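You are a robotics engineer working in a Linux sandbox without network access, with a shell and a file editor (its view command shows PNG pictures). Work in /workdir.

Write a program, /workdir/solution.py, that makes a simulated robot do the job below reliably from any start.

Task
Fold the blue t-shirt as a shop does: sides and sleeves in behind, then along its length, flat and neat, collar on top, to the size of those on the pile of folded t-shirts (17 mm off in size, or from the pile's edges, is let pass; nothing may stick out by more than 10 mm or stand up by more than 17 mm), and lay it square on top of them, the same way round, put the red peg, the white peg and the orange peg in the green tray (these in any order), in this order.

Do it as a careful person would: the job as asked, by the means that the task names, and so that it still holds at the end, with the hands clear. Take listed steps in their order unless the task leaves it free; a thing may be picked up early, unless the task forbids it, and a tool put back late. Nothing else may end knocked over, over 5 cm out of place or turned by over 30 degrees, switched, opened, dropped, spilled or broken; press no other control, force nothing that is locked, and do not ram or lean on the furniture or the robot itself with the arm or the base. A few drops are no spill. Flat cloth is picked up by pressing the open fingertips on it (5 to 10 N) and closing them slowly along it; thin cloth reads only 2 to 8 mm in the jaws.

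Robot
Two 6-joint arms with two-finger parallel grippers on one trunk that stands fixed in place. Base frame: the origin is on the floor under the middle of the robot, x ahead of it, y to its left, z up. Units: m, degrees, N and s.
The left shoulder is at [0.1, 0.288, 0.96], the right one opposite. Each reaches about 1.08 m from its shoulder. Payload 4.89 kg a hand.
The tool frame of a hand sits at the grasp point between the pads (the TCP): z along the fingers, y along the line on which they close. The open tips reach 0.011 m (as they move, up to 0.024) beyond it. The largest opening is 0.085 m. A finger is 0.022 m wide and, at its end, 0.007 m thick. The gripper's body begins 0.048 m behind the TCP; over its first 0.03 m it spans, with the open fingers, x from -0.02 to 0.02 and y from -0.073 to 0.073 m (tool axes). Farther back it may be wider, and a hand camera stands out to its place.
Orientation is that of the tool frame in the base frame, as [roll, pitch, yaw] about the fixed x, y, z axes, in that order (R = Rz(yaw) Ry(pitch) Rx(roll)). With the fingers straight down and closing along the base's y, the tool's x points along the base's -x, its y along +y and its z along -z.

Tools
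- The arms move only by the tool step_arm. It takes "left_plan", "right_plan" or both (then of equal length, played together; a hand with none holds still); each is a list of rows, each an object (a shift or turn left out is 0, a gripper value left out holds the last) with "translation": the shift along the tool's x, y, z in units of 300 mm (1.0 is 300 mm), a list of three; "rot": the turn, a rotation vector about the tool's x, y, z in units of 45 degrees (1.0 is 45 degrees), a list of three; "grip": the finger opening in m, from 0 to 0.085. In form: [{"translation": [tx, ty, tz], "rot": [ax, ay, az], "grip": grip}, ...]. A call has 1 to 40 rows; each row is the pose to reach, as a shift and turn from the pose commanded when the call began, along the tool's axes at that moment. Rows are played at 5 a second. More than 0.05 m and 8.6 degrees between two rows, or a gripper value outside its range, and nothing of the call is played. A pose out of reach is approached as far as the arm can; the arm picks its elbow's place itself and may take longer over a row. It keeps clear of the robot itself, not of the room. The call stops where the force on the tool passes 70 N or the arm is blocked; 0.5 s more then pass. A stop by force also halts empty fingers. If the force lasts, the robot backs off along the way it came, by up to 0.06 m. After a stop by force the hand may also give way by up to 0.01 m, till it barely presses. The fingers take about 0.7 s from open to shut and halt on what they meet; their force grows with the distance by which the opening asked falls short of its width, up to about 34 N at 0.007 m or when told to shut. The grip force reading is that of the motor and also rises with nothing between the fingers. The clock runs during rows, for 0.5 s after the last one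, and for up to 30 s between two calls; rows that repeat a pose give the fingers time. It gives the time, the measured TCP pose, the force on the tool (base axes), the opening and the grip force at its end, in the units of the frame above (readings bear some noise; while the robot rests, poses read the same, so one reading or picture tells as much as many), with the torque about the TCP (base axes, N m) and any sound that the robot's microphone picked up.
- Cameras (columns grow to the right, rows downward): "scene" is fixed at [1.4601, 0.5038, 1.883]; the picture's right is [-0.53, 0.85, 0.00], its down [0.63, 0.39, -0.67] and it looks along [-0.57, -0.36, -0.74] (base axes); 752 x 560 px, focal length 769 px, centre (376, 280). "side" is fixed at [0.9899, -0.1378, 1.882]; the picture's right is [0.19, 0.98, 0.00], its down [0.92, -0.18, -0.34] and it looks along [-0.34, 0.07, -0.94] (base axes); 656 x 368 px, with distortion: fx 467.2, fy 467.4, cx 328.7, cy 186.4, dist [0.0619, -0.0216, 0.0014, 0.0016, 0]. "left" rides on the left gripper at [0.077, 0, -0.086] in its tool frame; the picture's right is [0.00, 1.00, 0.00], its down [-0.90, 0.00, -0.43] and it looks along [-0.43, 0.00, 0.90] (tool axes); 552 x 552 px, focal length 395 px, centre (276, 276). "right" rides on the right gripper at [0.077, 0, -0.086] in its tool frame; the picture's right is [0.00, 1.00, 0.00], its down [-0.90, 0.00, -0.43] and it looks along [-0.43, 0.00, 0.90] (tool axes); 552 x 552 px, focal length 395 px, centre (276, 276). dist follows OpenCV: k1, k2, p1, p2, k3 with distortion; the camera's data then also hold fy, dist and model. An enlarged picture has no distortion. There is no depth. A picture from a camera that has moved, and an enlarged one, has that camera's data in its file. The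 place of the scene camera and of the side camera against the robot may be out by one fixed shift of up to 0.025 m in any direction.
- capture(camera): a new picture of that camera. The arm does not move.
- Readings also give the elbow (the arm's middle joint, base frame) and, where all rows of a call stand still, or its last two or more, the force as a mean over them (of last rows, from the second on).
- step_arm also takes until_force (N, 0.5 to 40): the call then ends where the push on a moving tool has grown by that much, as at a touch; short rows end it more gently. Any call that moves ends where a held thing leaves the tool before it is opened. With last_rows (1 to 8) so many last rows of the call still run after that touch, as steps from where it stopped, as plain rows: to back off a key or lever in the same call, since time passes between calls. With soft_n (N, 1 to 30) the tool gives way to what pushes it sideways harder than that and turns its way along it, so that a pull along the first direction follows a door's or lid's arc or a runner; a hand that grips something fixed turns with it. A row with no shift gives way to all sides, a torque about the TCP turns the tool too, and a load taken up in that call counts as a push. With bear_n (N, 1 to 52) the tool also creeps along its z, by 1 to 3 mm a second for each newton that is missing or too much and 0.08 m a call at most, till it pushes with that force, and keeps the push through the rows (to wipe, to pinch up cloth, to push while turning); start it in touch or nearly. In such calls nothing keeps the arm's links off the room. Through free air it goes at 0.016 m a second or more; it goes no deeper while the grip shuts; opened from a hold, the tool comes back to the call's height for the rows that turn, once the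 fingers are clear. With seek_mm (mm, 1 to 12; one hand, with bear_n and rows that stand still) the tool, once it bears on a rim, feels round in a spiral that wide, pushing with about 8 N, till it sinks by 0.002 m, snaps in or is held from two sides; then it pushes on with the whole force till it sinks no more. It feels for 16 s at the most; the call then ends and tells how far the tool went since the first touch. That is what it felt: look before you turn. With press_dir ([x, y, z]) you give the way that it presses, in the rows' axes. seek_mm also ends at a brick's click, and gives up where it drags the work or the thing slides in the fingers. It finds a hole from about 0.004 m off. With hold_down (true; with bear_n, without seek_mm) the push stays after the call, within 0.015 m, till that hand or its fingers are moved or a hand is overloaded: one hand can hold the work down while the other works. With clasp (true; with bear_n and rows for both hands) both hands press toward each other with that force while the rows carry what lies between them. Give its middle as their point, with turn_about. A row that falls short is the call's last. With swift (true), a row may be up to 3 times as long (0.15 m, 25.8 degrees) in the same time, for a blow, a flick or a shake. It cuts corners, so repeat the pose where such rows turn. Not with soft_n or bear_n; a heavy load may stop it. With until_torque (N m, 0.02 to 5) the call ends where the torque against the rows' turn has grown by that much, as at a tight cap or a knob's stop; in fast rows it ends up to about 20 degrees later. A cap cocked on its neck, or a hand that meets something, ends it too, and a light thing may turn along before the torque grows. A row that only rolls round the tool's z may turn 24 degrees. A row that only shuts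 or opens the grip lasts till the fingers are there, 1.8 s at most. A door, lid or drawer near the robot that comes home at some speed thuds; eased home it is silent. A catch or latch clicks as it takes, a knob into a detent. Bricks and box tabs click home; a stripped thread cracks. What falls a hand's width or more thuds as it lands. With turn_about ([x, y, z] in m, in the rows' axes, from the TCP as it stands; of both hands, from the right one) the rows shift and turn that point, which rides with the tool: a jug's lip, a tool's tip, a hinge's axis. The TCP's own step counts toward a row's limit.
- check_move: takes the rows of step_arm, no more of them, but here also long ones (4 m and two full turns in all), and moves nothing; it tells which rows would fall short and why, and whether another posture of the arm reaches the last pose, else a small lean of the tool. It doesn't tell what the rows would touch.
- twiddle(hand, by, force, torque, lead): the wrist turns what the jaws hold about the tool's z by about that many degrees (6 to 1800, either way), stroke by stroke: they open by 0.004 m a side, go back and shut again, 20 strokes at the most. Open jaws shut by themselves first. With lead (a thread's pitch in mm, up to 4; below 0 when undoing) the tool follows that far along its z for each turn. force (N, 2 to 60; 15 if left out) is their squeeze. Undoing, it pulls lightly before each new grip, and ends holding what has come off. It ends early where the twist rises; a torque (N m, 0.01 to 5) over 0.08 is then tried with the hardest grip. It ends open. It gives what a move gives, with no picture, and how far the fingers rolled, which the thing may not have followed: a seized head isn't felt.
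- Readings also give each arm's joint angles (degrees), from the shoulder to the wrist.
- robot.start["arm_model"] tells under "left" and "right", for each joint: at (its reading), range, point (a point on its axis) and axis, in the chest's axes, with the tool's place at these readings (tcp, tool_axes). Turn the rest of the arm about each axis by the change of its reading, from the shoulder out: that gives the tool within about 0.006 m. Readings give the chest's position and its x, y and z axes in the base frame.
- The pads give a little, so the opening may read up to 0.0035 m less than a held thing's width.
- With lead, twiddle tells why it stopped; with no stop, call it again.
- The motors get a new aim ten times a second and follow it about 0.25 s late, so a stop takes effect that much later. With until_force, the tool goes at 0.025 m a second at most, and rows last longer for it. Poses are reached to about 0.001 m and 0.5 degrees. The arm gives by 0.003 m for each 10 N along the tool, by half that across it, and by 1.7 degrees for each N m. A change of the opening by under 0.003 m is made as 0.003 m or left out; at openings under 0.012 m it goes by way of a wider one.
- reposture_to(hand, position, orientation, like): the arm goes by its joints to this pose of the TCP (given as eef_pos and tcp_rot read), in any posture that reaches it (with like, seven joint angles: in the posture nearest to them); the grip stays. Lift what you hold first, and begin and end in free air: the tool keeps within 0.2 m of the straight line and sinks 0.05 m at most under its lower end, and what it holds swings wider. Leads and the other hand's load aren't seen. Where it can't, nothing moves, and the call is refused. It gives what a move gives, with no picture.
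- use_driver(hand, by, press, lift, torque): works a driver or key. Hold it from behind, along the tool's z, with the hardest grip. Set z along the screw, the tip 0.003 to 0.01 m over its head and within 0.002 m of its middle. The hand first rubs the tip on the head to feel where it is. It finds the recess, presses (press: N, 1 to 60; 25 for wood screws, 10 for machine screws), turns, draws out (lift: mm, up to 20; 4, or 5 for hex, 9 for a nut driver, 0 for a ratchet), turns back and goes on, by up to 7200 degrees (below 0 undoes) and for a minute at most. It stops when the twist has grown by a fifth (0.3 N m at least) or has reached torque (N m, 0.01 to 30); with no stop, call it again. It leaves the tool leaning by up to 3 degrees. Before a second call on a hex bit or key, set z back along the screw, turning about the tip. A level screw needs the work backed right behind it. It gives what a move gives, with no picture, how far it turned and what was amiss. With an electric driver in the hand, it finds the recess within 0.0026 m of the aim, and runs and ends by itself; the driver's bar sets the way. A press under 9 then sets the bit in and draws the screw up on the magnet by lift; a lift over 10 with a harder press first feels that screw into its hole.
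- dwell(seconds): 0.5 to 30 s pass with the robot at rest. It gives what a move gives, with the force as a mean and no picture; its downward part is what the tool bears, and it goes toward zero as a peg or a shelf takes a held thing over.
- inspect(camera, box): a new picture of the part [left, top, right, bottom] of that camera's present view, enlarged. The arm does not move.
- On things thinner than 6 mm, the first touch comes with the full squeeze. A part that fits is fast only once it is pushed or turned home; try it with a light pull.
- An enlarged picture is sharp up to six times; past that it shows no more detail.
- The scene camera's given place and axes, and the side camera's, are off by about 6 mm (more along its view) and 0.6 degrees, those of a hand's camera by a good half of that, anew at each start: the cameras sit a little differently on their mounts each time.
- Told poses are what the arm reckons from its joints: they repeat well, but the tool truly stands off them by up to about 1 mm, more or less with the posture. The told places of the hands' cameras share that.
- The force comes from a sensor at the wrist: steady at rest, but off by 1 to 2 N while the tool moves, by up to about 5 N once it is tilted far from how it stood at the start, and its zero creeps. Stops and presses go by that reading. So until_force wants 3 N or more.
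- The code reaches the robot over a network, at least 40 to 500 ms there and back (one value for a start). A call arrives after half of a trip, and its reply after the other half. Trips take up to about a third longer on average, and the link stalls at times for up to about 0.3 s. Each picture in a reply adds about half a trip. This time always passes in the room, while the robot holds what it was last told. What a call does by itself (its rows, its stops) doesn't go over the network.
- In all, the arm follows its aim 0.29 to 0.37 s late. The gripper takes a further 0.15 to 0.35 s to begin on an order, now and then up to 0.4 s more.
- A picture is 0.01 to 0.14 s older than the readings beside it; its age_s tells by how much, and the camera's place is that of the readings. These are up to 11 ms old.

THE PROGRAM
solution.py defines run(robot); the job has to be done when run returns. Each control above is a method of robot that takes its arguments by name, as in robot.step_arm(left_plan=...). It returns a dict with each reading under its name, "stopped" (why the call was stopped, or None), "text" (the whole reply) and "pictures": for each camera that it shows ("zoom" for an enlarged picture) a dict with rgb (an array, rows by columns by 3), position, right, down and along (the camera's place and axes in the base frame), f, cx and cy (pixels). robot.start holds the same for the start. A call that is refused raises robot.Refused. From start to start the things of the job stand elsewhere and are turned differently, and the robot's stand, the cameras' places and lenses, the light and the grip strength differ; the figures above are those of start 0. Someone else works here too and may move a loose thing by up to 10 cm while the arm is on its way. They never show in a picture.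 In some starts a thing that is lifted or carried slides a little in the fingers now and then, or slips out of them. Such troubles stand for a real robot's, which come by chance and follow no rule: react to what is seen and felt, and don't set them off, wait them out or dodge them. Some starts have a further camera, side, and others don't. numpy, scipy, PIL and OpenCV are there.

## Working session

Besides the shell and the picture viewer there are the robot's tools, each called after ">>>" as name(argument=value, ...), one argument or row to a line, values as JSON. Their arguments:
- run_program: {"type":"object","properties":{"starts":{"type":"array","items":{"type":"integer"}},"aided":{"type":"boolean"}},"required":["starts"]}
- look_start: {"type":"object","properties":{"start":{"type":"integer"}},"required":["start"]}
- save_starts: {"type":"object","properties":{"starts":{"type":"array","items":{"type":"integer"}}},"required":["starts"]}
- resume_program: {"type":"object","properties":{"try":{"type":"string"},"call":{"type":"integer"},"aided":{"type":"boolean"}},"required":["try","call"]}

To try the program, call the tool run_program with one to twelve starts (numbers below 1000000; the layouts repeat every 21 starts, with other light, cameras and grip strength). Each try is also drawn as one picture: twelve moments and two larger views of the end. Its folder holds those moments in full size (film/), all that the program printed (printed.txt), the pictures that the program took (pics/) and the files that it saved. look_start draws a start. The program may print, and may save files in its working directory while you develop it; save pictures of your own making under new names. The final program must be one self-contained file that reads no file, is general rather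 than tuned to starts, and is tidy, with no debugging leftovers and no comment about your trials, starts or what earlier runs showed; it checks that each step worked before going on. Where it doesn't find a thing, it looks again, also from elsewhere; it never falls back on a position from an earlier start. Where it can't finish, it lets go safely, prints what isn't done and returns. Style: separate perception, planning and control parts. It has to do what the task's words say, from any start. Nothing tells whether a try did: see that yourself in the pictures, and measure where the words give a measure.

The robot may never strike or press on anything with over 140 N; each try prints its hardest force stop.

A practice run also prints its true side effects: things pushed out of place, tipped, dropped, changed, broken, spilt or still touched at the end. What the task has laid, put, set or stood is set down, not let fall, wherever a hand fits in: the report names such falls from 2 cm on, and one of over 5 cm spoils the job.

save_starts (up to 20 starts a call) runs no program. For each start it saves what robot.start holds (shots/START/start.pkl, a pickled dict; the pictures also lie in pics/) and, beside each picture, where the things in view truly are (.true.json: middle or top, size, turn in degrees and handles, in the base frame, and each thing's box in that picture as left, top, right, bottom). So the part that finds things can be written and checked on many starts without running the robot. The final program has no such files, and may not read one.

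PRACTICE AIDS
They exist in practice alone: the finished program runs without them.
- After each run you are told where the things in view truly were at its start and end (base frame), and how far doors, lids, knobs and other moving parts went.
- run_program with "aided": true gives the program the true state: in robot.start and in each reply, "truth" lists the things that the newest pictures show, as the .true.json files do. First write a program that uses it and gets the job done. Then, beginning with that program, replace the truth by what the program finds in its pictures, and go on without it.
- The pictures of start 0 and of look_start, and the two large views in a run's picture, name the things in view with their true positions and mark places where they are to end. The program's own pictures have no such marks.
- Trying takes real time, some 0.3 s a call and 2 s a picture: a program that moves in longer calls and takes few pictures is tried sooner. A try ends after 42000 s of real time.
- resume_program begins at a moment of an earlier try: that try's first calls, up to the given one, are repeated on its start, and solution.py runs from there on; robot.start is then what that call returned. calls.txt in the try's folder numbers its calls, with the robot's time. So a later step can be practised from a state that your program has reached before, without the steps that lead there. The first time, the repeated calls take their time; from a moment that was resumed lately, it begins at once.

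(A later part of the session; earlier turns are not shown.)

>>> run_program(
  starts=[21,25,34,37,27,30,31,23,28,32,29,39],
  aided=true,
)

```text
start 21: the program ran to its end; ended at 698 s after 385 calls; force stops 0; side effects: none; picture: runs/019_start21/film.png
truly, at the start (base frame, m): blue t-shirt middle [0.954, 0.29, 0.775], its own corners (two of the hem, then the upper outer ends) [[1.0, 0.265, 0.747], [0.935, 0.278, 0.747], [0.867, 0.28, 0.747], [1.024, 0.32, 0.747]], the middle of its top edge [0.902, 0.311, 0.768], 20% lying open; red peg middle [0.733, 0.391, 0.748], turned -5.0 degrees; peg dish top [0.73, -0.54, 0.744], turned -90.0 degrees; white peg middle [0.709, 0.256, 0.748], turned -8.0 degrees; orange peg middle [0.808, 0.061, 0.748], turned 2.0 degrees; wicker basket middle [0.955, 0.285, 0.775], turned -7.0 degrees
truly, at the end (base frame, m): blue t-shirt middle [0.741, -0.39, 0.76], its own corners (two of the hem, then the upper outer ends) [[0.622, -0.452, 0.695], [0.651, -0.484, 0.754], [0.784, -0.339, 0.753], [0.68, -0.181, 0.747]], the middle of its top edge [0.881, -0.318, 0.742], 43% lying open; red peg middle [0.753, -0.538, 0.752], turned -88.0 degrees; peg dish top [0.73, -0.541, 0.744], turned -90.0 degrees; white peg middle [0.707, -0.55, 0.762], turned -93.0 degrees; orange peg middle [0.703, -0.457, 0.748], turned -1.0 degrees; green tray middle [0.73, -0.541, 0.757], turned -90.0 degrees
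Not done: folding the t-shirt onto the pile; the t-shirt could not be folded.
Not done: putting the orange peg in the tray; the orange peg was not found.

start 25: the program ran to its end; ended at 527 s after 249 calls; force stops 0; side effects: none; picture: runs/019_start25/film.png
truly, at the start (base frame, m): blue t-shirt middle [0.905, 0.592, 0.775], its own corners (two of the hem, then the upper outer ends) [[0.952, 0.569, 0.747], [0.887, 0.578, 0.747], [0.819, 0.576, 0.747], [0.973, 0.625, 0.747]], the middle of its top edge [0.851, 0.609, 0.768], 21% lying open; red peg middle [0.693, 0.719, 0.748], turned 66.0 degrees; peg dish top [0.68, -0.19, 0.744], turned -90.0 degrees; white peg middle [0.665, 0.61, 0.748], turned 17.0 degrees; orange peg middle [0.707, 0.486, 0.748], turned -101.0 degrees; green tray middle [0.68, -0.19, 0.757], turned -90.0 degrees
truly, at the end (base frame, m): blue t-shirt middle [0.943, -0.095, 0.803], its own corners (two of the hem, then the upper outer ends) [[0.968, -0.006, 0.787], [1.037, -0.074, 0.791], [0.941, -0.063, 0.813], [0.935, -0.071, 0.801]], the middle of its top edge [1.012, -0.094, 0.806], 24% lying open; red peg middle [0.713, -0.19, 0.752], turned -91.0 degrees; peg dish top [0.683, -0.189, 0.744], turned -91.0 degrees; white peg middle [0.658, -0.188, 0.752], turned -91.0 degrees; orange peg middle [0.687, -0.186, 0.752], turned 86.0 degrees
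Not done: folding the t-shirt onto the pile; the t-shirt is not folded to size.

start 34: the program ran to its end; ended at 621 s after 342 calls; force stops 0; side effects: none; picture: runs/019_start34/film.png
truly, at the start (base frame, m): blue t-shirt middle [0.901, 0.024, 0.775], its own corners (two of the hem, then the upper outer ends) [[0.947, 0.001, 0.747], [0.882, 0.011, 0.747], [0.814, 0.01, 0.747], [0.969, 0.057, 0.747]], the middle of its top edge [0.847, 0.043, 0.768], 20% lying open; red peg middle [0.694, 0.08, 0.748], turned 74.0 degrees; peg dish top [0.68, -0.79, 0.744], turned -90.0 degrees; white peg middle [0.667, -0.006, 0.748], turned -12.0 degrees; orange peg middle [0.679, -0.102, 0.748], turned 159.0 degrees
truly, at the end (base frame, m): blue t-shirt middle [0.682, -0.079, 0.75], its own corners (two of the hem, then the upper outer ends) [[0.634, 0.154, 0.752], [0.756, 0.038, 0.761], [0.733, -0.299, 0.747], [0.754, -0.022, 0.763]], the middle of its top edge [0.725, -0.241, 0.742], 43% lying open; red peg middle [0.708, -0.798, 0.752], turned -90.0 degrees; peg dish top [0.68, -0.79, 0.744], turned -90.0 degrees; white peg middle [0.653, -0.797, 0.752], turned -90.0 degrees; orange peg middle [0.68, -0.795, 0.752], turned 90.0 degrees; green tray middle [0.68, -0.79, 0.757], turned -90.0 degrees
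Not done: folding the t-shirt onto the pile; the t-shirt could not be folded.

start 37: the program ran to its end; ended at 570 s after 320 calls; force stops 0; side effects: none; picture: runs/019_start37/film.png
truly, at the start (base frame, m): blue t-shirt middle [0.896, -0.003, 0.775], its own corners (two of the hem, then the upper outer ends) [[0.948, -0.011, 0.747], [0.883, -0.021, 0.747], [0.818, -0.043, 0.747], [0.951, 0.049, 0.747]], the middle of its top edge [0.839, -0.002, 0.768], 20% lying open; red peg middle [0.667, 0.075, 0.748], turned 26.0 degrees; peg dish top [0.68, -0.79, 0.744], turned -90.0 degrees; white peg middle [0.654, -0.018, 0.748], turned -30.0 degrees; orange peg middle [0.651, -0.157, 0.748], turned -72.0 degrees; wicker basket middle [0.899, -0.008, 0.775], turned 14.0 degrees
truly, at the end (base frame, m): blue t-shirt middle [0.707, -0.11, 0.75], its own corners (two of the hem, then the upper outer ends) [[0.861, -0.311, 0.742], [0.658, -0.314, 0.747], [0.717, -0.015, 0.753], [0.706, -0.102, 0.769]], the middle of its top edge [0.708, 0.086, 0.742], 50% lying open; red peg middle [0.716, -0.788, 0.752], turned -90.0 degrees; peg dish top [0.684, -0.79, 0.744], turned -90.0 degrees; white peg middle [0.661, -0.788, 0.752], turned -90.0 degrees; orange peg middle [0.689, -0.789, 0.752], turned 90.0 degrees; green tray middle [0.684, -0.79, 0.757], turned -90.0 degrees
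Not done: folding the t-shirt onto the pile; the t-shirt could not be folded.

start 27: the program ran to its end; ended at 666 s after 302 calls; force stops 0; side effects: none; picture: runs/019_start27/film.png
truly, at the start (base frame, m): blue t-shirt middle [0.907, 0.119, 0.775], its own corners (two of the hem, then the upper outer ends) [[0.958, 0.11, 0.747], [0.893, 0.1, 0.747], [0.829, 0.079, 0.747], [0.962, 0.17, 0.747]], the middle of its top edge [0.85, 0.12, 0.768], 20% lying open; red peg middle [0.654, 0.245, 0.748], turned 92.0 degrees; peg dish top [0.68, -0.69, 0.744], turned -90.0 degrees; white peg middle [0.65, 0.168, 0.748], turned -3.0 degrees; orange peg middle [0.64, 0.069, 0.748], turned 117.0 degrees
truly, at the end (base frame, m): blue t-shirt middle [0.712, -0.068, 0.749], its own corners (two of the hem, then the upper outer ends) [[0.776, -0.147, 0.744], [0.643, -0.312, 0.751], [0.901, -0.143, 0.75], [0.66, 0.156, 0.741]], the middle of its top edge [0.777, 0.035, 0.742], 53% lying open; red peg middle [0.71, -0.692, 0.752], turned -90.0 degrees; peg dish top [0.68, -0.69, 0.744], turned -90.0 degrees; white peg middle [0.654, -0.69, 0.752], turned -90.0 degrees; orange peg middle [0.682, -0.687, 0.752], turned -90.0 degrees; green tray middle [0.68, -0.69, 0.757], turned -90.0 degrees
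Not done: folding the t-shirt onto the pile; the t-shirt could not be folded.

start 30: the program ran to its end; ended at 615 s after 341 calls; force stops 0; side effects: red peg was let fall 3 cm into its place; picture: runs/019_start30/film.png
truly, at the start (base frame, m): blue t-shirt middle [0.905, 0.298, 0.775], its own corners (two of the hem, then the upper outer ends) [[0.95, 0.272, 0.747], [0.885, 0.285, 0.747], [0.817, 0.288, 0.747], [0.974, 0.327, 0.747]], the middle of its top edge [0.852, 0.319, 0.768], 20% lying open; red peg middle [0.675, 0.413, 0.748], turned -71.0 degrees; peg dish top [0.68, -0.49, 0.744], turned -90.0 degrees; white peg middle [0.664, 0.321, 0.748], turned 6.0 degrees; orange peg middle [0.662, 0.113, 0.748], turned -89.0 degrees
truly, at the end (base frame, m): blue t-shirt middle [0.718, 0.031, 0.751], its own corners (two of the hem, then the upper outer ends) [[0.619, -0.124, 0.751], [0.896, -0.104, 0.742], [0.822, 0.18, 0.749], [0.696, 0.056, 0.756]], the middle of its top edge [0.62, 0.181, 0.743], 55% lying open; red peg middle [0.717, -0.482, 0.752], turned -90.0 degrees; peg dish top [0.682, -0.49, 0.744], turned -90.0 degrees; white peg middle [0.662, -0.479, 0.752], turned -89.0 degrees; orange peg middle [0.689, -0.487, 0.752], turned 90.0 degrees; green tray middle [0.682, -0.49, 0.757], turned -90.0 degrees
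Not done: folding the t-shirt onto the pile; the t-shirt could not be folded.

start 31: the program ran to its end; ended at 583 s after 308 calls; force stops 0; side effects: tee pile was pushed out of place; picture: runs/019_start31/film.png
truly, at the start (base frame, m): blue t-shirt middle [0.903, 0.449, 0.775], its own corners (two of the hem, then the upper outer ends) [[0.952, 0.431, 0.747], [0.886, 0.434, 0.747], [0.818, 0.426, 0.747], [0.967, 0.489, 0.747]], the middle of its top edge [0.848, 0.462, 0.768], 20% lying open; red peg middle [0.681, 0.488, 0.748], turned 77.0 degrees; peg dish top [0.68, -0.39, 0.744], turned -90.0 degrees; white peg middle [0.679, 0.384, 0.748], turned -22.0 degrees; orange peg middle [0.715, 0.27, 0.748], turned -90.0 degrees
truly, at the end (base frame, m): blue t-shirt middle [0.871, -0.282, 0.798], its own corners (two of the hem, then the upper outer ends) [[0.967, -0.296, 0.804], [0.961, -0.341, 0.795], [0.9, -0.241, 0.798], [0.881, -0.31, 0.789]], the middle of its top edge [0.952, -0.289, 0.807], 24% lying open; red peg middle [0.706, -0.387, 0.752], turned 89.0 degrees; peg dish top [0.679, -0.39, 0.744], turned -90.0 degrees; white peg middle [0.651, -0.388, 0.752], turned 90.0 degrees; orange peg middle [0.68, -0.387, 0.752], turned 87.0 degrees; green tray middle [0.679, -0.39, 0.757], turned -90.0 degrees
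Not done: folding the t-shirt onto the pile; the t-shirt is not folded to size.
Not done: putting the pile back; the pile could not be pushed back.

start 23: the program ran to its end; ended at 650 s after 337 calls; force stops 0; side effects: none; picture: runs/019_start23/film.png
truly, at the start (base frame, m): blue t-shirt middle [0.957, 0.379, 0.775], its own corners (two of the hem, then the upper outer ends) [[0.998, 0.346, 0.747], [0.936, 0.37, 0.747], [0.87, 0.384, 0.747], [1.031, 0.396, 0.747]], the middle of its top edge [0.909, 0.409, 0.768], 20% lying open; red peg middle [0.734, 0.434, 0.748], turned -92.0 degrees; peg dish top [0.73, -0.44, 0.744], turned -90.0 degrees; white peg middle [0.712, 0.353, 0.748], turned -2.0 degrees; orange peg middle [0.691, 0.177, 0.748], turned -88.0 degrees
truly, at the end (base frame, m): blue t-shirt middle [0.927, -0.031, 0.76], its own corners (two of the hem, then the upper outer ends) [[1.074, -0.008, 0.786], [1.052, -0.023, 0.742], [1.043, -0.08, 0.746], [0.843, -0.061, 0.776]], the middle of its top edge [0.869, -0.026, 0.778], 29% lying open; red peg middle [0.754, -0.443, 0.752], turned 90.0 degrees; peg dish top [0.727, -0.44, 0.744], turned -90.0 degrees; white peg middle [0.698, -0.444, 0.752], turned -90.0 degrees; orange peg middle [0.728, -0.441, 0.752], turned -89.0 degrees; green tray middle [0.727, -0.44, 0.757], turned -90.0 degrees
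Not done: folding the t-shirt onto the pile; the t-shirt could not be folded.

start 28: the program ran to its end; ended at 491 s after 264 calls; force stops 0; side effects: none; picture: runs/019_start28/film.png
truly, at the start (base frame, m): blue t-shirt middle [0.951, 0.151, 0.775], its own corners (two of the hem, then the upper outer ends) [[1.002, 0.141, 0.747], [0.937, 0.133, 0.747], [0.872, 0.114, 0.747], [1.008, 0.201, 0.747]], the middle of its top edge [0.894, 0.154, 0.768], 20% lying open; red peg middle [0.707, 0.324, 0.748], turned 123.0 degrees; peg dish top [0.73, -0.64, 0.744], turned -90.0 degrees; white peg middle [0.704, 0.193, 0.748], turned 11.0 degrees; orange peg middle [0.701, 0.1, 0.748], turned -42.0 degrees; wicker basket middle [0.954, 0.146, 0.775], turned 11.0 degrees
truly, at the end (base frame, m): blue t-shirt middle [0.932, -0.607, 0.796], its own corners (two of the hem, then the upper outer ends) [[1.04, -0.568, 0.807], [1.037, -0.637, 0.811], [0.937, -0.579, 0.788], [0.913, -0.64, 0.802]], the middle of its top edge [1.013, -0.598, 0.795], 28% lying open; red peg middle [0.761, -0.637, 0.752], turned 90.0 degrees; peg dish top [0.731, -0.64, 0.744], turned -90.0 degrees; white peg middle [0.706, -0.639, 0.752], turned -90.0 degrees; orange peg middle [0.734, -0.639, 0.752], turned -90.0 degrees; green tray middle [0.731, -0.64, 0.757], turned -90.0 degrees

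start 32: the program ran to its end; ended at 637 s after 353 calls; force stops 0; side effects: tee pile was pushed out of place; picture: runs/019_start32/film.png
truly, at the start (base frame, m): blue t-shirt middle [0.95, 0.536, 0.775], its own corners (two of the hem, then the upper outer ends) [[0.995, 0.51, 0.747], [0.93, 0.524, 0.747], [0.862, 0.527, 0.747], [1.02, 0.564, 0.747]], the middle of its top edge [0.897, 0.558, 0.768], 20% lying open; red peg middle [0.715, 0.6, 0.748], turned -18.0 degrees; peg dish top [0.73, -0.24, 0.744], turned -90.0 degrees; white peg middle [0.696, 0.542, 0.748], turned 0.0 degrees; orange peg middle [0.717, 0.467, 0.748], turned -79.0 degrees; green tray middle [0.73, -0.24, 0.757], turned -90.0 degrees
truly, at the end (base frame, m): blue t-shirt middle [0.775, 0.169, 0.746], its own corners (two of the hem, then the upper outer ends) [[0.805, 0.176, 0.741], [0.711, 0.392, 0.753], [0.967, 0.293, 0.744], [0.682, -0.074, 0.75]], the middle of its top edge [0.902, 0.052, 0.742], 66% lying open; red peg middle [0.757, -0.243, 0.752], turned -90.0 degrees; peg dish top [0.73, -0.24, 0.744], turned -90.0 degrees; white peg middle [0.703, -0.243, 0.752], turned -90.0 degrees; orange peg middle [0.73, -0.237, 0.752], turned -91.0 degrees
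Not done: folding the t-shirt onto the pile; the t-shirt could not be folded.
Not done: putting the pile back; the pile could not be pushed back.

start 29: the program ran to its end; ended at 632 s after 306 calls; force stops 0; side effects: none; picture: runs/019_start29/film.png
truly, at the start (base frame, m): blue t-shirt middle [0.904, 0.129, 0.775], its own corners (two of the hem, then the upper outer ends) [[0.95, 0.105, 0.747], [0.885, 0.116, 0.747], [0.817, 0.116, 0.747], [0.972, 0.161, 0.747]], the middle of its top edge [0.85, 0.149, 0.768], 20% lying open; red peg middle [0.651, 0.222, 0.748], turned -29.0 degrees; peg dish top [0.68, -0.69, 0.744], turned -90.0 degrees; white peg middle [0.669, 0.101, 0.748], turned -12.0 degrees; orange peg middle [0.748, -0.121, 0.748], turned -115.0 degrees; wicker basket middle [0.905, 0.124, 0.775], turned -5.0 degrees
truly, at the end (base frame, m): blue t-shirt middle [0.888, -0.695, 0.797], its own corners (two of the hem, then the upper outer ends) [[0.995, -0.678, 0.788], [0.97, -0.728, 0.797], [0.897, -0.671, 0.797], [0.89, -0.738, 0.798]], the middle of its top edge [0.97, -0.707, 0.787], 25% lying open; red peg middle [0.714, -0.687, 0.752], turned -89.0 degrees; peg dish top [0.683, -0.69, 0.744], turned -90.0 degrees; white peg middle [0.658, -0.686, 0.752], turned -91.0 degrees; orange peg middle [0.688, -0.688, 0.752], turned 83.0 degrees; green tray middle [0.683, -0.69, 0.757], turned -90.0 degrees
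Not done: folding the t-shirt onto the pile; the t-shirt does not lie square on the pile.

start 39: the program ran to its end; ended at 529 s after 275 calls; force stops 0; side effects: none; picture: runs/019_start39/film.png
truly, at the start (base frame, m): blue t-shirt middle [0.876, 0.431, 0.775], its own corners (two of the hem, then the upper outer ends) [[0.921, 0.404, 0.747], [0.857, 0.418, 0.747], [0.789, 0.423, 0.747], [0.947, 0.458, 0.747]], the middle of its top edge [0.824, 0.453, 0.768], 20% lying open; red peg middle [0.645, 0.436, 0.748], turned 163.0 degrees; peg dish top [0.68, -0.39, 0.744], turned -90.0 degrees; white peg middle [0.645, 0.377, 0.748], turned 8.0 degrees; orange peg middle [0.683, 0.153, 0.748], turned -135.0 degrees; wicker basket middle [0.877, 0.425, 0.775], turned -9.0 degrees
truly, at the end (base frame, m): blue t-shirt middle [0.898, -0.453, 0.806], its own corners (two of the hem, then the upper outer ends) [[0.951, -0.382, 0.808], [0.99, -0.443, 0.794], [0.879, -0.497, 0.854], [0.958, -0.388, 0.787]], the middle of its top edge [0.91, -0.518, 0.853], 21% lying open; red peg middle [0.713, -0.389, 0.752], turned -90.0 degrees; peg dish top [0.682, -0.39, 0.744], turned -90.0 degrees; white peg middle [0.658, -0.385, 0.752], turned 90.0 degrees; orange peg middle [0.685, -0.388, 0.752], turned -90.0 degrees; green tray middle [0.682, -0.39, 0.757], turned -90.0 degrees
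Not done: folding the t-shirt onto the pile; the t-shirt does not lie as expected.
```

```bash
cd /workdir && ls && wc -l src/*.py && cat dev/lg.sh
```

```text
__pycache__
build.sh
dev
pics
runs
shots
solution.py
src
start0
tmp
  146 src/a_geo.py
  417 src/b_see.py
  228 src/c_plan.py
  119 src/d_arm.py
  269 src/e_table.py
  423 src/f_shirt.py
   22 src/g_run.py
 1624 total
#!/bin/bash
# lg.sh run_start from-pattern [width]
sed -n "/$2/,\$p" /workdir/runs/$1/log.txt | sed -E 's/own \[\[.*\]\] neck//; s/the force on the tool changed by as much as was asked.*/TOUCH/; s/; the commanded pose.*//; s/ R[0-9]+//; s/  +/ /g; s/\[ /[/g; s/ \]/]/g' | cut -c1-${3:-200}
```

```bash
cd /workdir && cat src/f_shirt.py
```

```text
# ---------------------------------------------------------------------------
# The job: the t-shirt
# ---------------------------------------------------------------------------

FOLDED_WIDTH, FOLDED_LENGTH = 0.184, 0.222
FIRST_FOLD = 0.099
CUFF_SHORT, CORNER_SHORT, HEM_SHORT = np.array([0.04, -0.018]), np.array([0.032, 0.0]), 0.034
HEM_HOLD, HEM_LEAN = 0.014, 35
PACKET_HOLD, PACKET_OPENING = 0.034, 0.06


class Handling:
    """The moves that take hold of the t-shirt, carry it and let it go."""

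    def __init__(self, table):
        self.table, self.arms = table, table.arms
        self.z, self.edge = table.z, table.edge
        self.xy = table.basket.origin

    def holders(self):
        return [hand for hand in HANDS if self.arms.holds(hand)]

    def see(self, height=0.004, distance=0.58, hand=None):
        """The t-shirt where it was last, or wherever it is on the table."""
        table = self.table
        for attempt in range(4):
            view = table.view(hand or nearer_hand(self.xy), self.xy, self.z + height, distance)
            plan = Plan([view], self.xy, self.z + height, 0.75 * distance, 0.002 if distance > 0.45 else 0.0015)
            cloth = Cloth(plan, table.top.gap(plan.xy) < 0.03)
            if plan.area(cloth.mask) > 0.008:
                if cloth.whole or attempt:
                    return cloth
                self.xy, distance = cloth.points.mean(0), max(distance, 0.5)
            else:
                plan = table.overview(table.balanced(table.scan(0.66 + 0.06 * attempt)))
                found = find_patch(plan, is_blue(plan.rgb) & (table.top.gap(plan.xy) < 0))
                self.xy, hand = self.xy if found is None else found, None
        raise Trouble("the t-shirt was not found")

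    def pinch(self, poses, opening=0.04):
        """Presses the open fingertips on the cloth and closes them."""
        arms = self.arms
        self.table.send({hand: shifted(q, z=0.06) for hand, q in poses.items()}, dict.fromkeys(poses, opening))
        free = {hand: arms.force(hand)[2] for hand in poses}
        steps = dict.fromkeys(poses, 0.005 * arms.lower({hand: shifted(q, z=0.004) for hand, q in poses.items()}, 12))
        for _ in range(8):
            arms.play({hand: [shifted(arms.q[hand], z=-step)] for hand, step in steps.items()})
            pressed = {hand: arms.force(hand)[2] - free[hand] for hand in poses}
            steps = {hand: 0.003 if force < 1.2 else (7 - force) * ARM_GIVE
                     for hand, force in pressed.items() if not 4.5 < force < 11}
            if not steps:
                break
        arms.grip(dict.fromkeys(poses, 0))
        if len(self.holders()) < len(poses):
            arms.lift(poses, 0.05, dict.fromkeys(poses, opening))
            raise Trouble("the t-shirt was not pinched")

    def carry(self, ways, pace=QUICK, rest=0):
        """Moves hands that hold the cloth."""
        arrived = self.arms.move(ways, pace, gentle=True, rest=rest)
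        if not all(self.arms.holds(hand) for hand in ways):
            raise Trouble("the t-shirt slipped out of the fingers")
        if not arrived:
            raise Trouble(f"a move with the t-shirt was stopped: {self.arms.reply['stopped']}")

    def let_go(self, hands):
        """Opens the hands and draws them back and up."""
        arms = self.arms
        arms.play({hand: [shifted(arms.q[hand], z=0.004)] * 3 for hand in hands}, dict.fromkeys(hands, 0.028))
        arms.move({hand: shifted(arms.q[hand], -0.05 * axes(arms.q[hand])[:2, 2], 0.03) for hand in hands}, STEADY)

    def smooth_off(self, onward, height, length=0.06, opening=0.025):
        """Lets go and strokes the freed edge flat, with the fingertips at that height."""
        arms = self.arms
        arms.play({hand: [shifted(arms.q[hand], z=0.003)] * 3 for hand in HANDS}, dict.fromkeys(HANDS, opening))
        ways = {}
        for hand in HANDS:
            q = arms.q[hand]
            lean = q[4:] - 0.7 * onward * (q[4:] @ onward)
            ways[hand] = [tips_at(q[:2] + way * onward, self.z + z, q[3], lean, opening)
                          for way, z in ((0.025, height), (length, height), (length + 0.01, height + 0.03))]
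        arms.move(ways, SLOW)

    def put_down(self):
        """Lays down on the table whatever part of the t-shirt is held."""
        holders = sorted(self.holders(), key=lambda hand: self.arms.q[hand][2])
        if len(holders) == 2:
            self.let_go([holders.pop(0)])
        self.table.send({})
        for hand in holders:
            y, height = self.table.free_spot()[1], min(self.arms.q[hand][2], self.z + 0.3)
            self.arms.move({hand: [hang_pose(hand, [self.edge + 0.3, y, height]),
                                   hang_pose(hand, [self.edge + 0.14, y, self.z + 0.06])]}, STEADY)
            self.let_go([hand])
            self.xy = np.array([self.edge + 0.2, y])


class Spreading(Handling):
    """The moves that bring the t-shirt to lie open along the table's near edge."""

    def __init__(self, table):
        super().__init__(table)
        self.wing = 1 if table.top.high()[1] > 0.47 else -1

    def on_table(self, y, half):
        return np.clip(y, self.table.tray.high()[1] + half, self.table.top.high()[1] - half)

    def sheet_y(self, collar_side):
        """Where the open t-shirt is laid, so that both hands reach both of its ends."""
        return self.on_table(0.09 * self.wing - 0.02 * collar_side, 0.25)

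    def diagonal_y(self, collar_side):
        return self.on_table(0.06 * collar_side, 0.29)

    def make_room(self):
        table = self.table
        table.park_pegs((min(self.diagonal_y(-1) - 0.28, self.sheet_y(1) - 0.24),
                         max(self.diagonal_y(1) + 0.28, self.sheet_y(-1) + 0.24)), self.wing)
        excess = table.pile.high()[1] - (self.sheet_y(1) - 0.25)
        if excess > 0:
            table.move_pile(table.pile.moved([max(table.pile.origin[0], table.tray.high()[0] + 0.17),
                                              table.pile.origin[1] - excess - 0.02]))

    def basket_in_way(self):
        basket = self.table.basket
        return basket.low()[1] < self.diagonal_y(1) + 0.25 and basket.origin[0] < self.edge + 0.45

    def clear_basket(self):
        table = self.table
        y = table.basket.origin[1]
        y = min(y + 0.15, max(y, 0.35), table.top.high()[1] - 0.11)
        table.move_basket(table.basket.moved([min(self.edge + 0.535, 1.15), y], 0))

    def spread(self):
        """Takes the t-shirt one step nearer to lying open and face up; gives it once it does."""
        if self.holders():
            return self.hang_out(self.holders()[0], 0)
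        self.arms.robot.tag = 'state'  #dev
        cloth = self.see()
        if self.table.basket.gap(cloth.points.mean(0)) < 0.03:
            self.take_from_basket()
        elif self.basket_in_way():
            self.clear_basket()
        elif cloth.fit(SPREAD) > 0.62 and cloth.is_open():
            if cloth.shows_print():
                return cloth
            self.lay_by_side(cloth, [Cut.SHOULDER + [-0.004, 0.014], cloth.hem_corner() - [0.018, 0.014]], 0.33, 0.39)
        elif cloth.fit(DIAGONAL) > 0.8 and cloth.frame.across[0] > 0.3:
            self.open_diagonal(cloth)
        else:
            holder = self.take_tip(cloth)
            self.hang_out(holder, SIDE[holder])
        return None

    def take_from_basket(self):
        """Lifts the t-shirt out and passes it to the right hand by its lowest tip, which is a corner of the hem."""
        arms, hand = self.arms, "left"
        for depth in (0.057, 0.04, 0.025):
            self.arms.robot.tag = 'basket'  #dev
            middle = self.see(0.05, 0.42, hand).points.mean(0)
            grasp = within_reach(hand, hang_pose(hand, np.r_[middle, self.z + depth], 22))
            self.table.send({hand: shifted(grasp, z=0.07)}, {hand: 0.04})
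            arms.lower({hand: grasp})
            arms.grip({hand: 0})
            arms.lift([hand], 0.1)
            if arms.holds(hand):
                break
        self.carry({hand: hang_pose(hand, np.r_[middle - [0.04, 0], self.z + 0.48])})
        self.catch_lowest(hand, 0.38)
        self.carry(swing(arms.q[hand][:3], arms.q["right"][:3], hand, [self.edge + 0.17, -0.02, self.z + 0.5], 120))
        self.let_go([hand])
        self.hang_out("right", 1)

    def take_tip(self, cloth):
        """Lifts the t-shirt by the farthest tip that a hand reaches; gives the hand."""
        for direction in (0, 45, -45, 90, -90, 180):
            end, inward = cloth.tip(unit(direction))
            point = end + 0.016 * unit(inward)
            hand = nearer_hand(point)
            if norm(point - SHOULDER[hand][:2]) < 1.01 and self.table.basket.gap(point) > 0.05:
                self.pinch({hand: pinch_pose(hand, point, self.z, inward + 90, outward(hand, point), 0.04)})
                self.carry({hand: hang_pose(hand, np.r_[point - 0.05 * unit(direction), self.z + 0.3])})
                return hand
        raise Trouble("no tip of the t-shirt is within reach")

    def hang_out(self, holder, collar_side):
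        """Takes the lowest tip of the hanging t-shirt, too, and lays it down between the two hands."""
        self.table.send({})
        if self.basket_in_way() and holder == "right":
            y = min(self.table.basket.origin[1] - 0.4, -0.1)
            self.carry({holder: hang_pose(holder, [self.edge + 0.14, y, self.z + 0.63])})
            self.clear_basket()
            self.table.send({})
        self.catch_lowest(holder, 0.5)
        y = self.diagonal_y(collar_side)
        self.carry(swing(self.arms.q[holder][:3], self.arms.q[OTHER[holder]][:3], holder,
                         [self.edge + 0.22, y, self.z + 0.4], 90))
        half = self.stretch(0.16) - 0.004
        snap(self.arms, 'dhang')  #dev
        self.lay(y, half, 0.29, False)

    def catch_lowest(self, holder, length):
        """Lets the t-shirt hang from one hand and takes its lowest tip with the other."""
        arms, hand = self.arms, OTHER[holder]
        axis = np.array([self.edge + 0.14, np.clip(self.diagonal_y(0), -0.04, 0.06)])
        self.xy, top, aim = axis + [0.06, 0], self.z + 0.13 + length, np.r_[axis, self.z + 0.13]
        arms.robot.tag = 'hang'  #dev
        for attempt in range(6):
            self.carry({holder: hang_pose(holder, np.r_[axis, top])}, rest=3)
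            views = []
            for turn in (42, -5) if attempt % 2 == 0 else (-10, 35):
                arms.move({hand: side_look_pose(hand, aim, turn)}, grip={hand: OPEN}, rest=2)
                views.append(arms.look(hand))
            found = lowest_point(views)
            log('   lowest', found)  #dev
            if found is None or not 0.09 < found[0][2] - self.z < 0.2:
                top += aim[2] - found[0][2] if found else -0.08 * (attempt % 2)
                continue
            grasp = catch_pose(hand, *found)
            before = shifted(grasp, -0.09 * unit(grasp[3]))
            if arms.move({hand: before}, grip={hand: 0.05}) and arms.move({hand: grasp}, SLOW):
                arms.grip({hand: 0})
                if arms.holds(hand):
                    return
            arms.move({hand: before}, STEADY, {hand: 0.05})
        self.put_down()
        raise Trouble("the lowest tip of the t-shirt was not caught")

    def stretch(self, most):
        """Draws the hands apart till the cloth is taut; gives half their distance."""
        arms = self.arms
        arms.move({hand: shifted(arms.q[hand], [0, SIDE[hand] * most / 2]) for hand in HANDS}, CREEP, until_force=3)
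        log('   span', norm(arms.q["left"][:3] - arms.q["right"][:3]))  #dev
        return norm(arms.q["left"][:3] - arms.q["right"][:3]) / 2

    def lay(self, y, half, drop, edgewise):
        """Lays the hanging sheet down towards the robot and lets go."""
        end = self.edge + (0.045 if edgewise else 0.065)
        leans = np.linspace(30, 38, 7) if edgewise else np.linspace(45, 20, 7)
        stations = [pair(end + z + 0.015, y, self.z + z, half, lean, edgewise)
                    for z, lean in zip(np.linspace(drop, 0.04, 6), leans)]
        self.xy = np.array([self.edge + 0.2, y])
        self.carry({hand: shifted(q, [0.005, 0], 0.03) for hand, q in stations[0].items()}, rest=2)
        self.carry(through(*stations, pair(end, y, self.z + 0.016, half, leans[-1], edgewise)), (0.06, 15))
        self.let_go(HANDS)

    def lay_by_poses(self, poses, collar_side, span, drop):
        """Lifts the t-shirt by two points along one side and lays it down on its other face."""
        y = self.sheet_y(collar_side)
        self.pinch(poses)
        lifted = {hand: shifted(self.arms.q[hand], [-0.03, -SIDE[hand] * 0.005], 0.15) for hand in HANDS}
        self.carry(through(lifted, pair(self.edge + 0.2, y, self.z + drop + 0.06, span / 2, 30, True)))
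        half = self.stretch(0.1) - 0.003
        snap(self.arms, 'sidehang')  #dev
        self.lay(y, half, drop, True)

    def lay_by_side(self, cloth, points, span, drop):
        poses = {hand: pinch_pose(hand, point, self.z, cloth.frame.angle + 90, 70 * SIDE[hand], 0.04)
                 for hand, point in by_side(cloth.frame.place(points)).items()}
        self.lay_by_poses(poses, cloth.collar_side(), span, drop)

    def open_diagonal(self, cloth):
        """From a t-shirt laid down by a cuff and the opposite hem corner, lays it down by one side."""
        corner, inward = cloth.tip(np.array([0, -cloth.collar_side()]))
        holds = [(corner + 0.014 * unit(inward), inward + 90),
                 (cloth.frame.place(Cut.SHOULDER + [-0.004, 0.014]), cloth.frame.angle + 90)]
        poses = {hand: pinch_pose(hand, point, self.z, closing, 70 * SIDE[hand], 0.04)
                 for hand, (point, closing) in zip(HANDS, holds[::-cloth.collar_side()])}
        self.lay_by_poses(poses, cloth.collar_side(), 0.33, 0.39)


class Folding(Spreading):
    """The folds, each of which gives the t-shirt as it then lies, and the move onto the pile."""

    def fold_first_side(self, cloth):
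        """Lifts the face-up t-shirt by the far fold line and lays it face down, the flap on top."""
        corner = cloth.hem_corner()
        self.lay_by_side(cloth, [[FIRST_FOLD, 0.04], corner - [Cut.HEM[0] - FIRST_FOLD, 0.016]], corner[1] - 0.07, 0.33)
        self.arms.robot.tag = 'one'  #dev
        cloth = self.see(distance=0.52)
        if cloth.fit(SPREAD) < 0.5 or not cloth.is_open() or cloth.shows_print():
            raise Trouble("the t-shirt did not land flat")
        near = cloth.side(-1, np.linspace(0.06, 0.38, 5))
        log('   near', near, 'corner', cloth.hem_corner())  #dev
        if np.abs(near + FOLDED_WIDTH / 2).max() > 0.018:
            raise Trouble("the first side is not folded straight")
        return cloth

    def fold_second_side(self, cloth):
        """Turns the far side over by its cuff and its hem corner."""
        frame, downs = cloth.frame, np.linspace(0.06, 0.38, 5)
        near = np.polyfit(downs, cloth.side(-1, downs), 1)
        holds = [(cloth.hem_corner() - [0.012, 0.022], CORNER_SHORT),
                 (frame.local(cloth.tip(frame.across)[0]) - [0.018, 0], CUFF_SHORT)]
        log('   cuff', holds[1][0])  #dev
        poses, ways = {}, {}
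        for hand, (point, short) in zip(HANDS, holds[::-cloth.collar_side()]):
            q = poses[hand] = pinch_pose(hand, frame.place(point), self.z, frame.angle + 90, 70 * SIDE[hand], 0.035)
            end = [2 * (np.polyval(near, point[1]) + FOLDED_WIDTH) - point[0], point[1]] + short
            yaw = 90 * SIDE[hand] + np.clip(wrap(2 * frame.angle - q[3] - 90, 180), -35, 35)
            ways[hand] = arc(q, frame.place(end), self.z + 0.02, yaw, 40 * frame.across)
        self.pinch(poses, 0.035)
        self.carry(ways, STEADY)
        self.smooth_off(-frame.across, 0.01)
        self.arms.robot.tag = 'strip'  #dev
        return self.see_folded(frame.place([0, Cut.HEM[1] / 2]), frame.angle, Cut.HEM[1], 0.01)

    def see_folded(self, xy, angle, length, height, hand=None):
        """The t-shirt folded to the full width and that length; Trouble if it has another shape."""
        self.xy = xy
        cloth = self.see(height, 0.27 + 0.4 * length, hand)
        cloth.fit(mirrored(folded_half(FOLDED_WIDTH, length)), (1,), angles_near(angle))
        downs = np.linspace(0.045, length - 0.03, 5)
        widths = cloth.side(1, downs) - cloth.side(-1, downs)
        log('   folded', round(cloth.length(), 3), widths, cloth.side(1, downs))  #dev
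        if np.abs(widths - FOLDED_WIDTH).max() > SLACK or abs(cloth.length() - length) > SLACK:
            raise Trouble("the t-shirt is not folded to size")
        return cloth

    def end_poses(self, cloth, down, height, opening, far):
        """A near and a far hand on the corners of one end of the folded t-shirt."""
        sides = [cloth.side(sign, [np.clip(down, 0.05, Cut.HEM[1] - 0.04)])[0] - sign * 0.025 for sign in (1, -1)]
        inner, outer = sorted(cloth.frame.place([[side, down] for side in sides]), key=lambda point: point[0])
        q = pinch_pose(far, outer, self.z + height, cloth.frame.angle, 0, opening)
        return {far: q, OTHER[far]: pinch_pose(OTHER[far], inner, self.z + height, cloth.frame.angle, 0, opening,
                                               SPLAY + int(norm(q[4:])), 20)}

    def fold_hem(self, cloth):
        """Brings the hem over to the shoulders."""
        frame, far = cloth.frame, "left" if self.wing > 0 else "right"
        hold = cloth.length() - HEM_HOLD
        poses = self.end_poses(cloth, hold, 0.001, 0.04, far)
        self.pinch(poses)
        self.carry(in_line({hand: arc(q, q[:2] + (2 * (FOLDED_LENGTH - hold) + HEM_SHORT) * frame.down, self.z + 0.03, q[3],
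                                      (hand != far) * SPLAY * unit(q[3]) + HEM_LEAN * frame.down)
                            for hand, q in poses.items()}, far), STEADY)
        snap(self.arms, 'hemover')  #dev
        self.smooth_off(-frame.down, 0.02, 0.05)
        self.arms.robot.tag = 'back'  #dev
        return self.see_folded(frame.place([0, FOLDED_LENGTH / 2]), frame.angle, FOLDED_LENGTH, 0.012)

    def slide_packet(self, cloth, goal, height):
        """Slides the folded t-shirt to a box and gives it as it then lies."""
        box = Box(cloth.frame.place([0, cloth.length() / 2]), cloth.frame.angle, PILE_SIZE)
        self.table.drag([box, goal], height + 0.012, 4)
        self.arms.robot.tag = 'packet'  #dev
        return self.see_folded(goal.origin, goal.angle, FOLDED_LENGTH, height + 0.012)

    def stack(self, cloth):
        """Brings the face-down t-shirt and the pile side by side, where both hands reach them, and turns it over."""
        table = self.table
        y = max(table.tray.high()[1] + 0.295, -0.05)
        cloth = self.slide_packet(cloth, Box([self.edge + 0.13, y + FOLDED_LENGTH / 2], 90, PILE_SIZE), 0)
        table.move_pile(table.pile.moved([self.edge + 0.125, y - 0.15], 270))
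        self.arms.robot.tag = 'packet'  #dev
        self.turn_onto(self.see_folded(self.xy, 90, FOLDED_LENGTH, 0.012), table.pile)
        table.topped = True
        self.square_up()

    def turn_onto(self, cloth, pile):
        """Lifts the face-down packet by its open end and lays it face up on the pile."""
        frame = cloth.frame
        far = "right" if frame.origin[1] < 0.03 else "left"
        poses = self.end_poses(cloth, PACKET_HOLD, 0.005, PACKET_OPENING, far)
        across = {hand: frame.local(q[:2])[0] for hand, q in poses.items()}
        middle, turn = np.mean(list(across.values())), wrap(pile.angle + 180 - frame.angle)
        hanging = cloth.length() - PACKET_HOLD - PACKET_OPENING / 2 + 0.005

        def over_table(down, z, lean):
            return {hand: pose(frame.place([across[hand], down]), self.z + z, q[3], q[4:] + lean * frame.down)
                    for hand, q in poses.items()}

        def over_pile(laid, z, lean):
            return {hand: pose(pile.place([middle - across[hand], 0.111 - laid]), self.z + PILE_HEIGHT + z,
                               q[3] + turn, q[4:] + lean * pile.down) for hand, q in poses.items()}

        self.pinch(poses, PACKET_OPENING)
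        self.carry(in_line(through(over_table(0.05, 0.05, 10), over_table(0.11, hanging, 5),
                                   over_table(0.09, hanging + 0.075, 0), over_pile(0, hanging + 0.03, 0)), far), STEADY, 3)
        snap(self.arms, 'turnhang')  #dev
        self.xy = pile.origin
        self.carry(in_line(through(over_pile(0, hanging, 0), over_pile(0.3 * hanging, 0.82 * hanging, 12),
                                   over_pile(0.75 * hanging, 0.4 * hanging, 28), over_pile(hanging, 0.022, 38)), far),
                   (0.03, 6))
        snap(self.arms, 'laid')  #dev
        self.smooth_off(-pile.down, PILE_HEIGHT + 0.014, 0.07, 0.03)

    def square_up(self):
        """Slides the t-shirt on the pile till their edges meet."""
        pile = self.table.pile
        self.arms.robot.tag = 'pile'  #dev
        cloth = self.see_folded(pile.origin, pile.angle, FOLDED_LENGTH, PILE_HEIGHT + 0.012)
        for _ in range(4):
            box = Box(cloth.frame.place([0, cloth.length() / 2]), cloth.frame.angle, PILE_SIZE)
            miss = np.abs(pile.local(box.corners()) - pile.local(pile.corners())).max()
            log('   off', pile.local(box.origin), wrap(box.angle - pile.angle), miss)  #dev
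            if miss < 0.006:
                return
            cloth = self.slide_packet(cloth, pile, PILE_HEIGHT)
        raise Trouble("the t-shirt does not lie square on the pile")

    def fold(self):
        """Folds the t-shirt and lays it on the pile, going back as far as needed where a step fails."""
        self.make_room()
        for _ in range(ROUNDS):
            try:
                cloth = self.spread()
                if cloth:
                    packet = self.fold_hem(self.fold_second_side(self.fold_first_side(cloth)))
                    break
            except Trouble as trouble:
                log('TROUBLE', trouble)  #dev
                snap(self.arms, 'trouble')  #dev
                if len(self.holders()) == 2:
                    self.put_down()
        else:
            raise Trouble("the t-shirt could not be folded")
        self.stack(packet)


ROUNDS, SLACK = 14, 0.014
```

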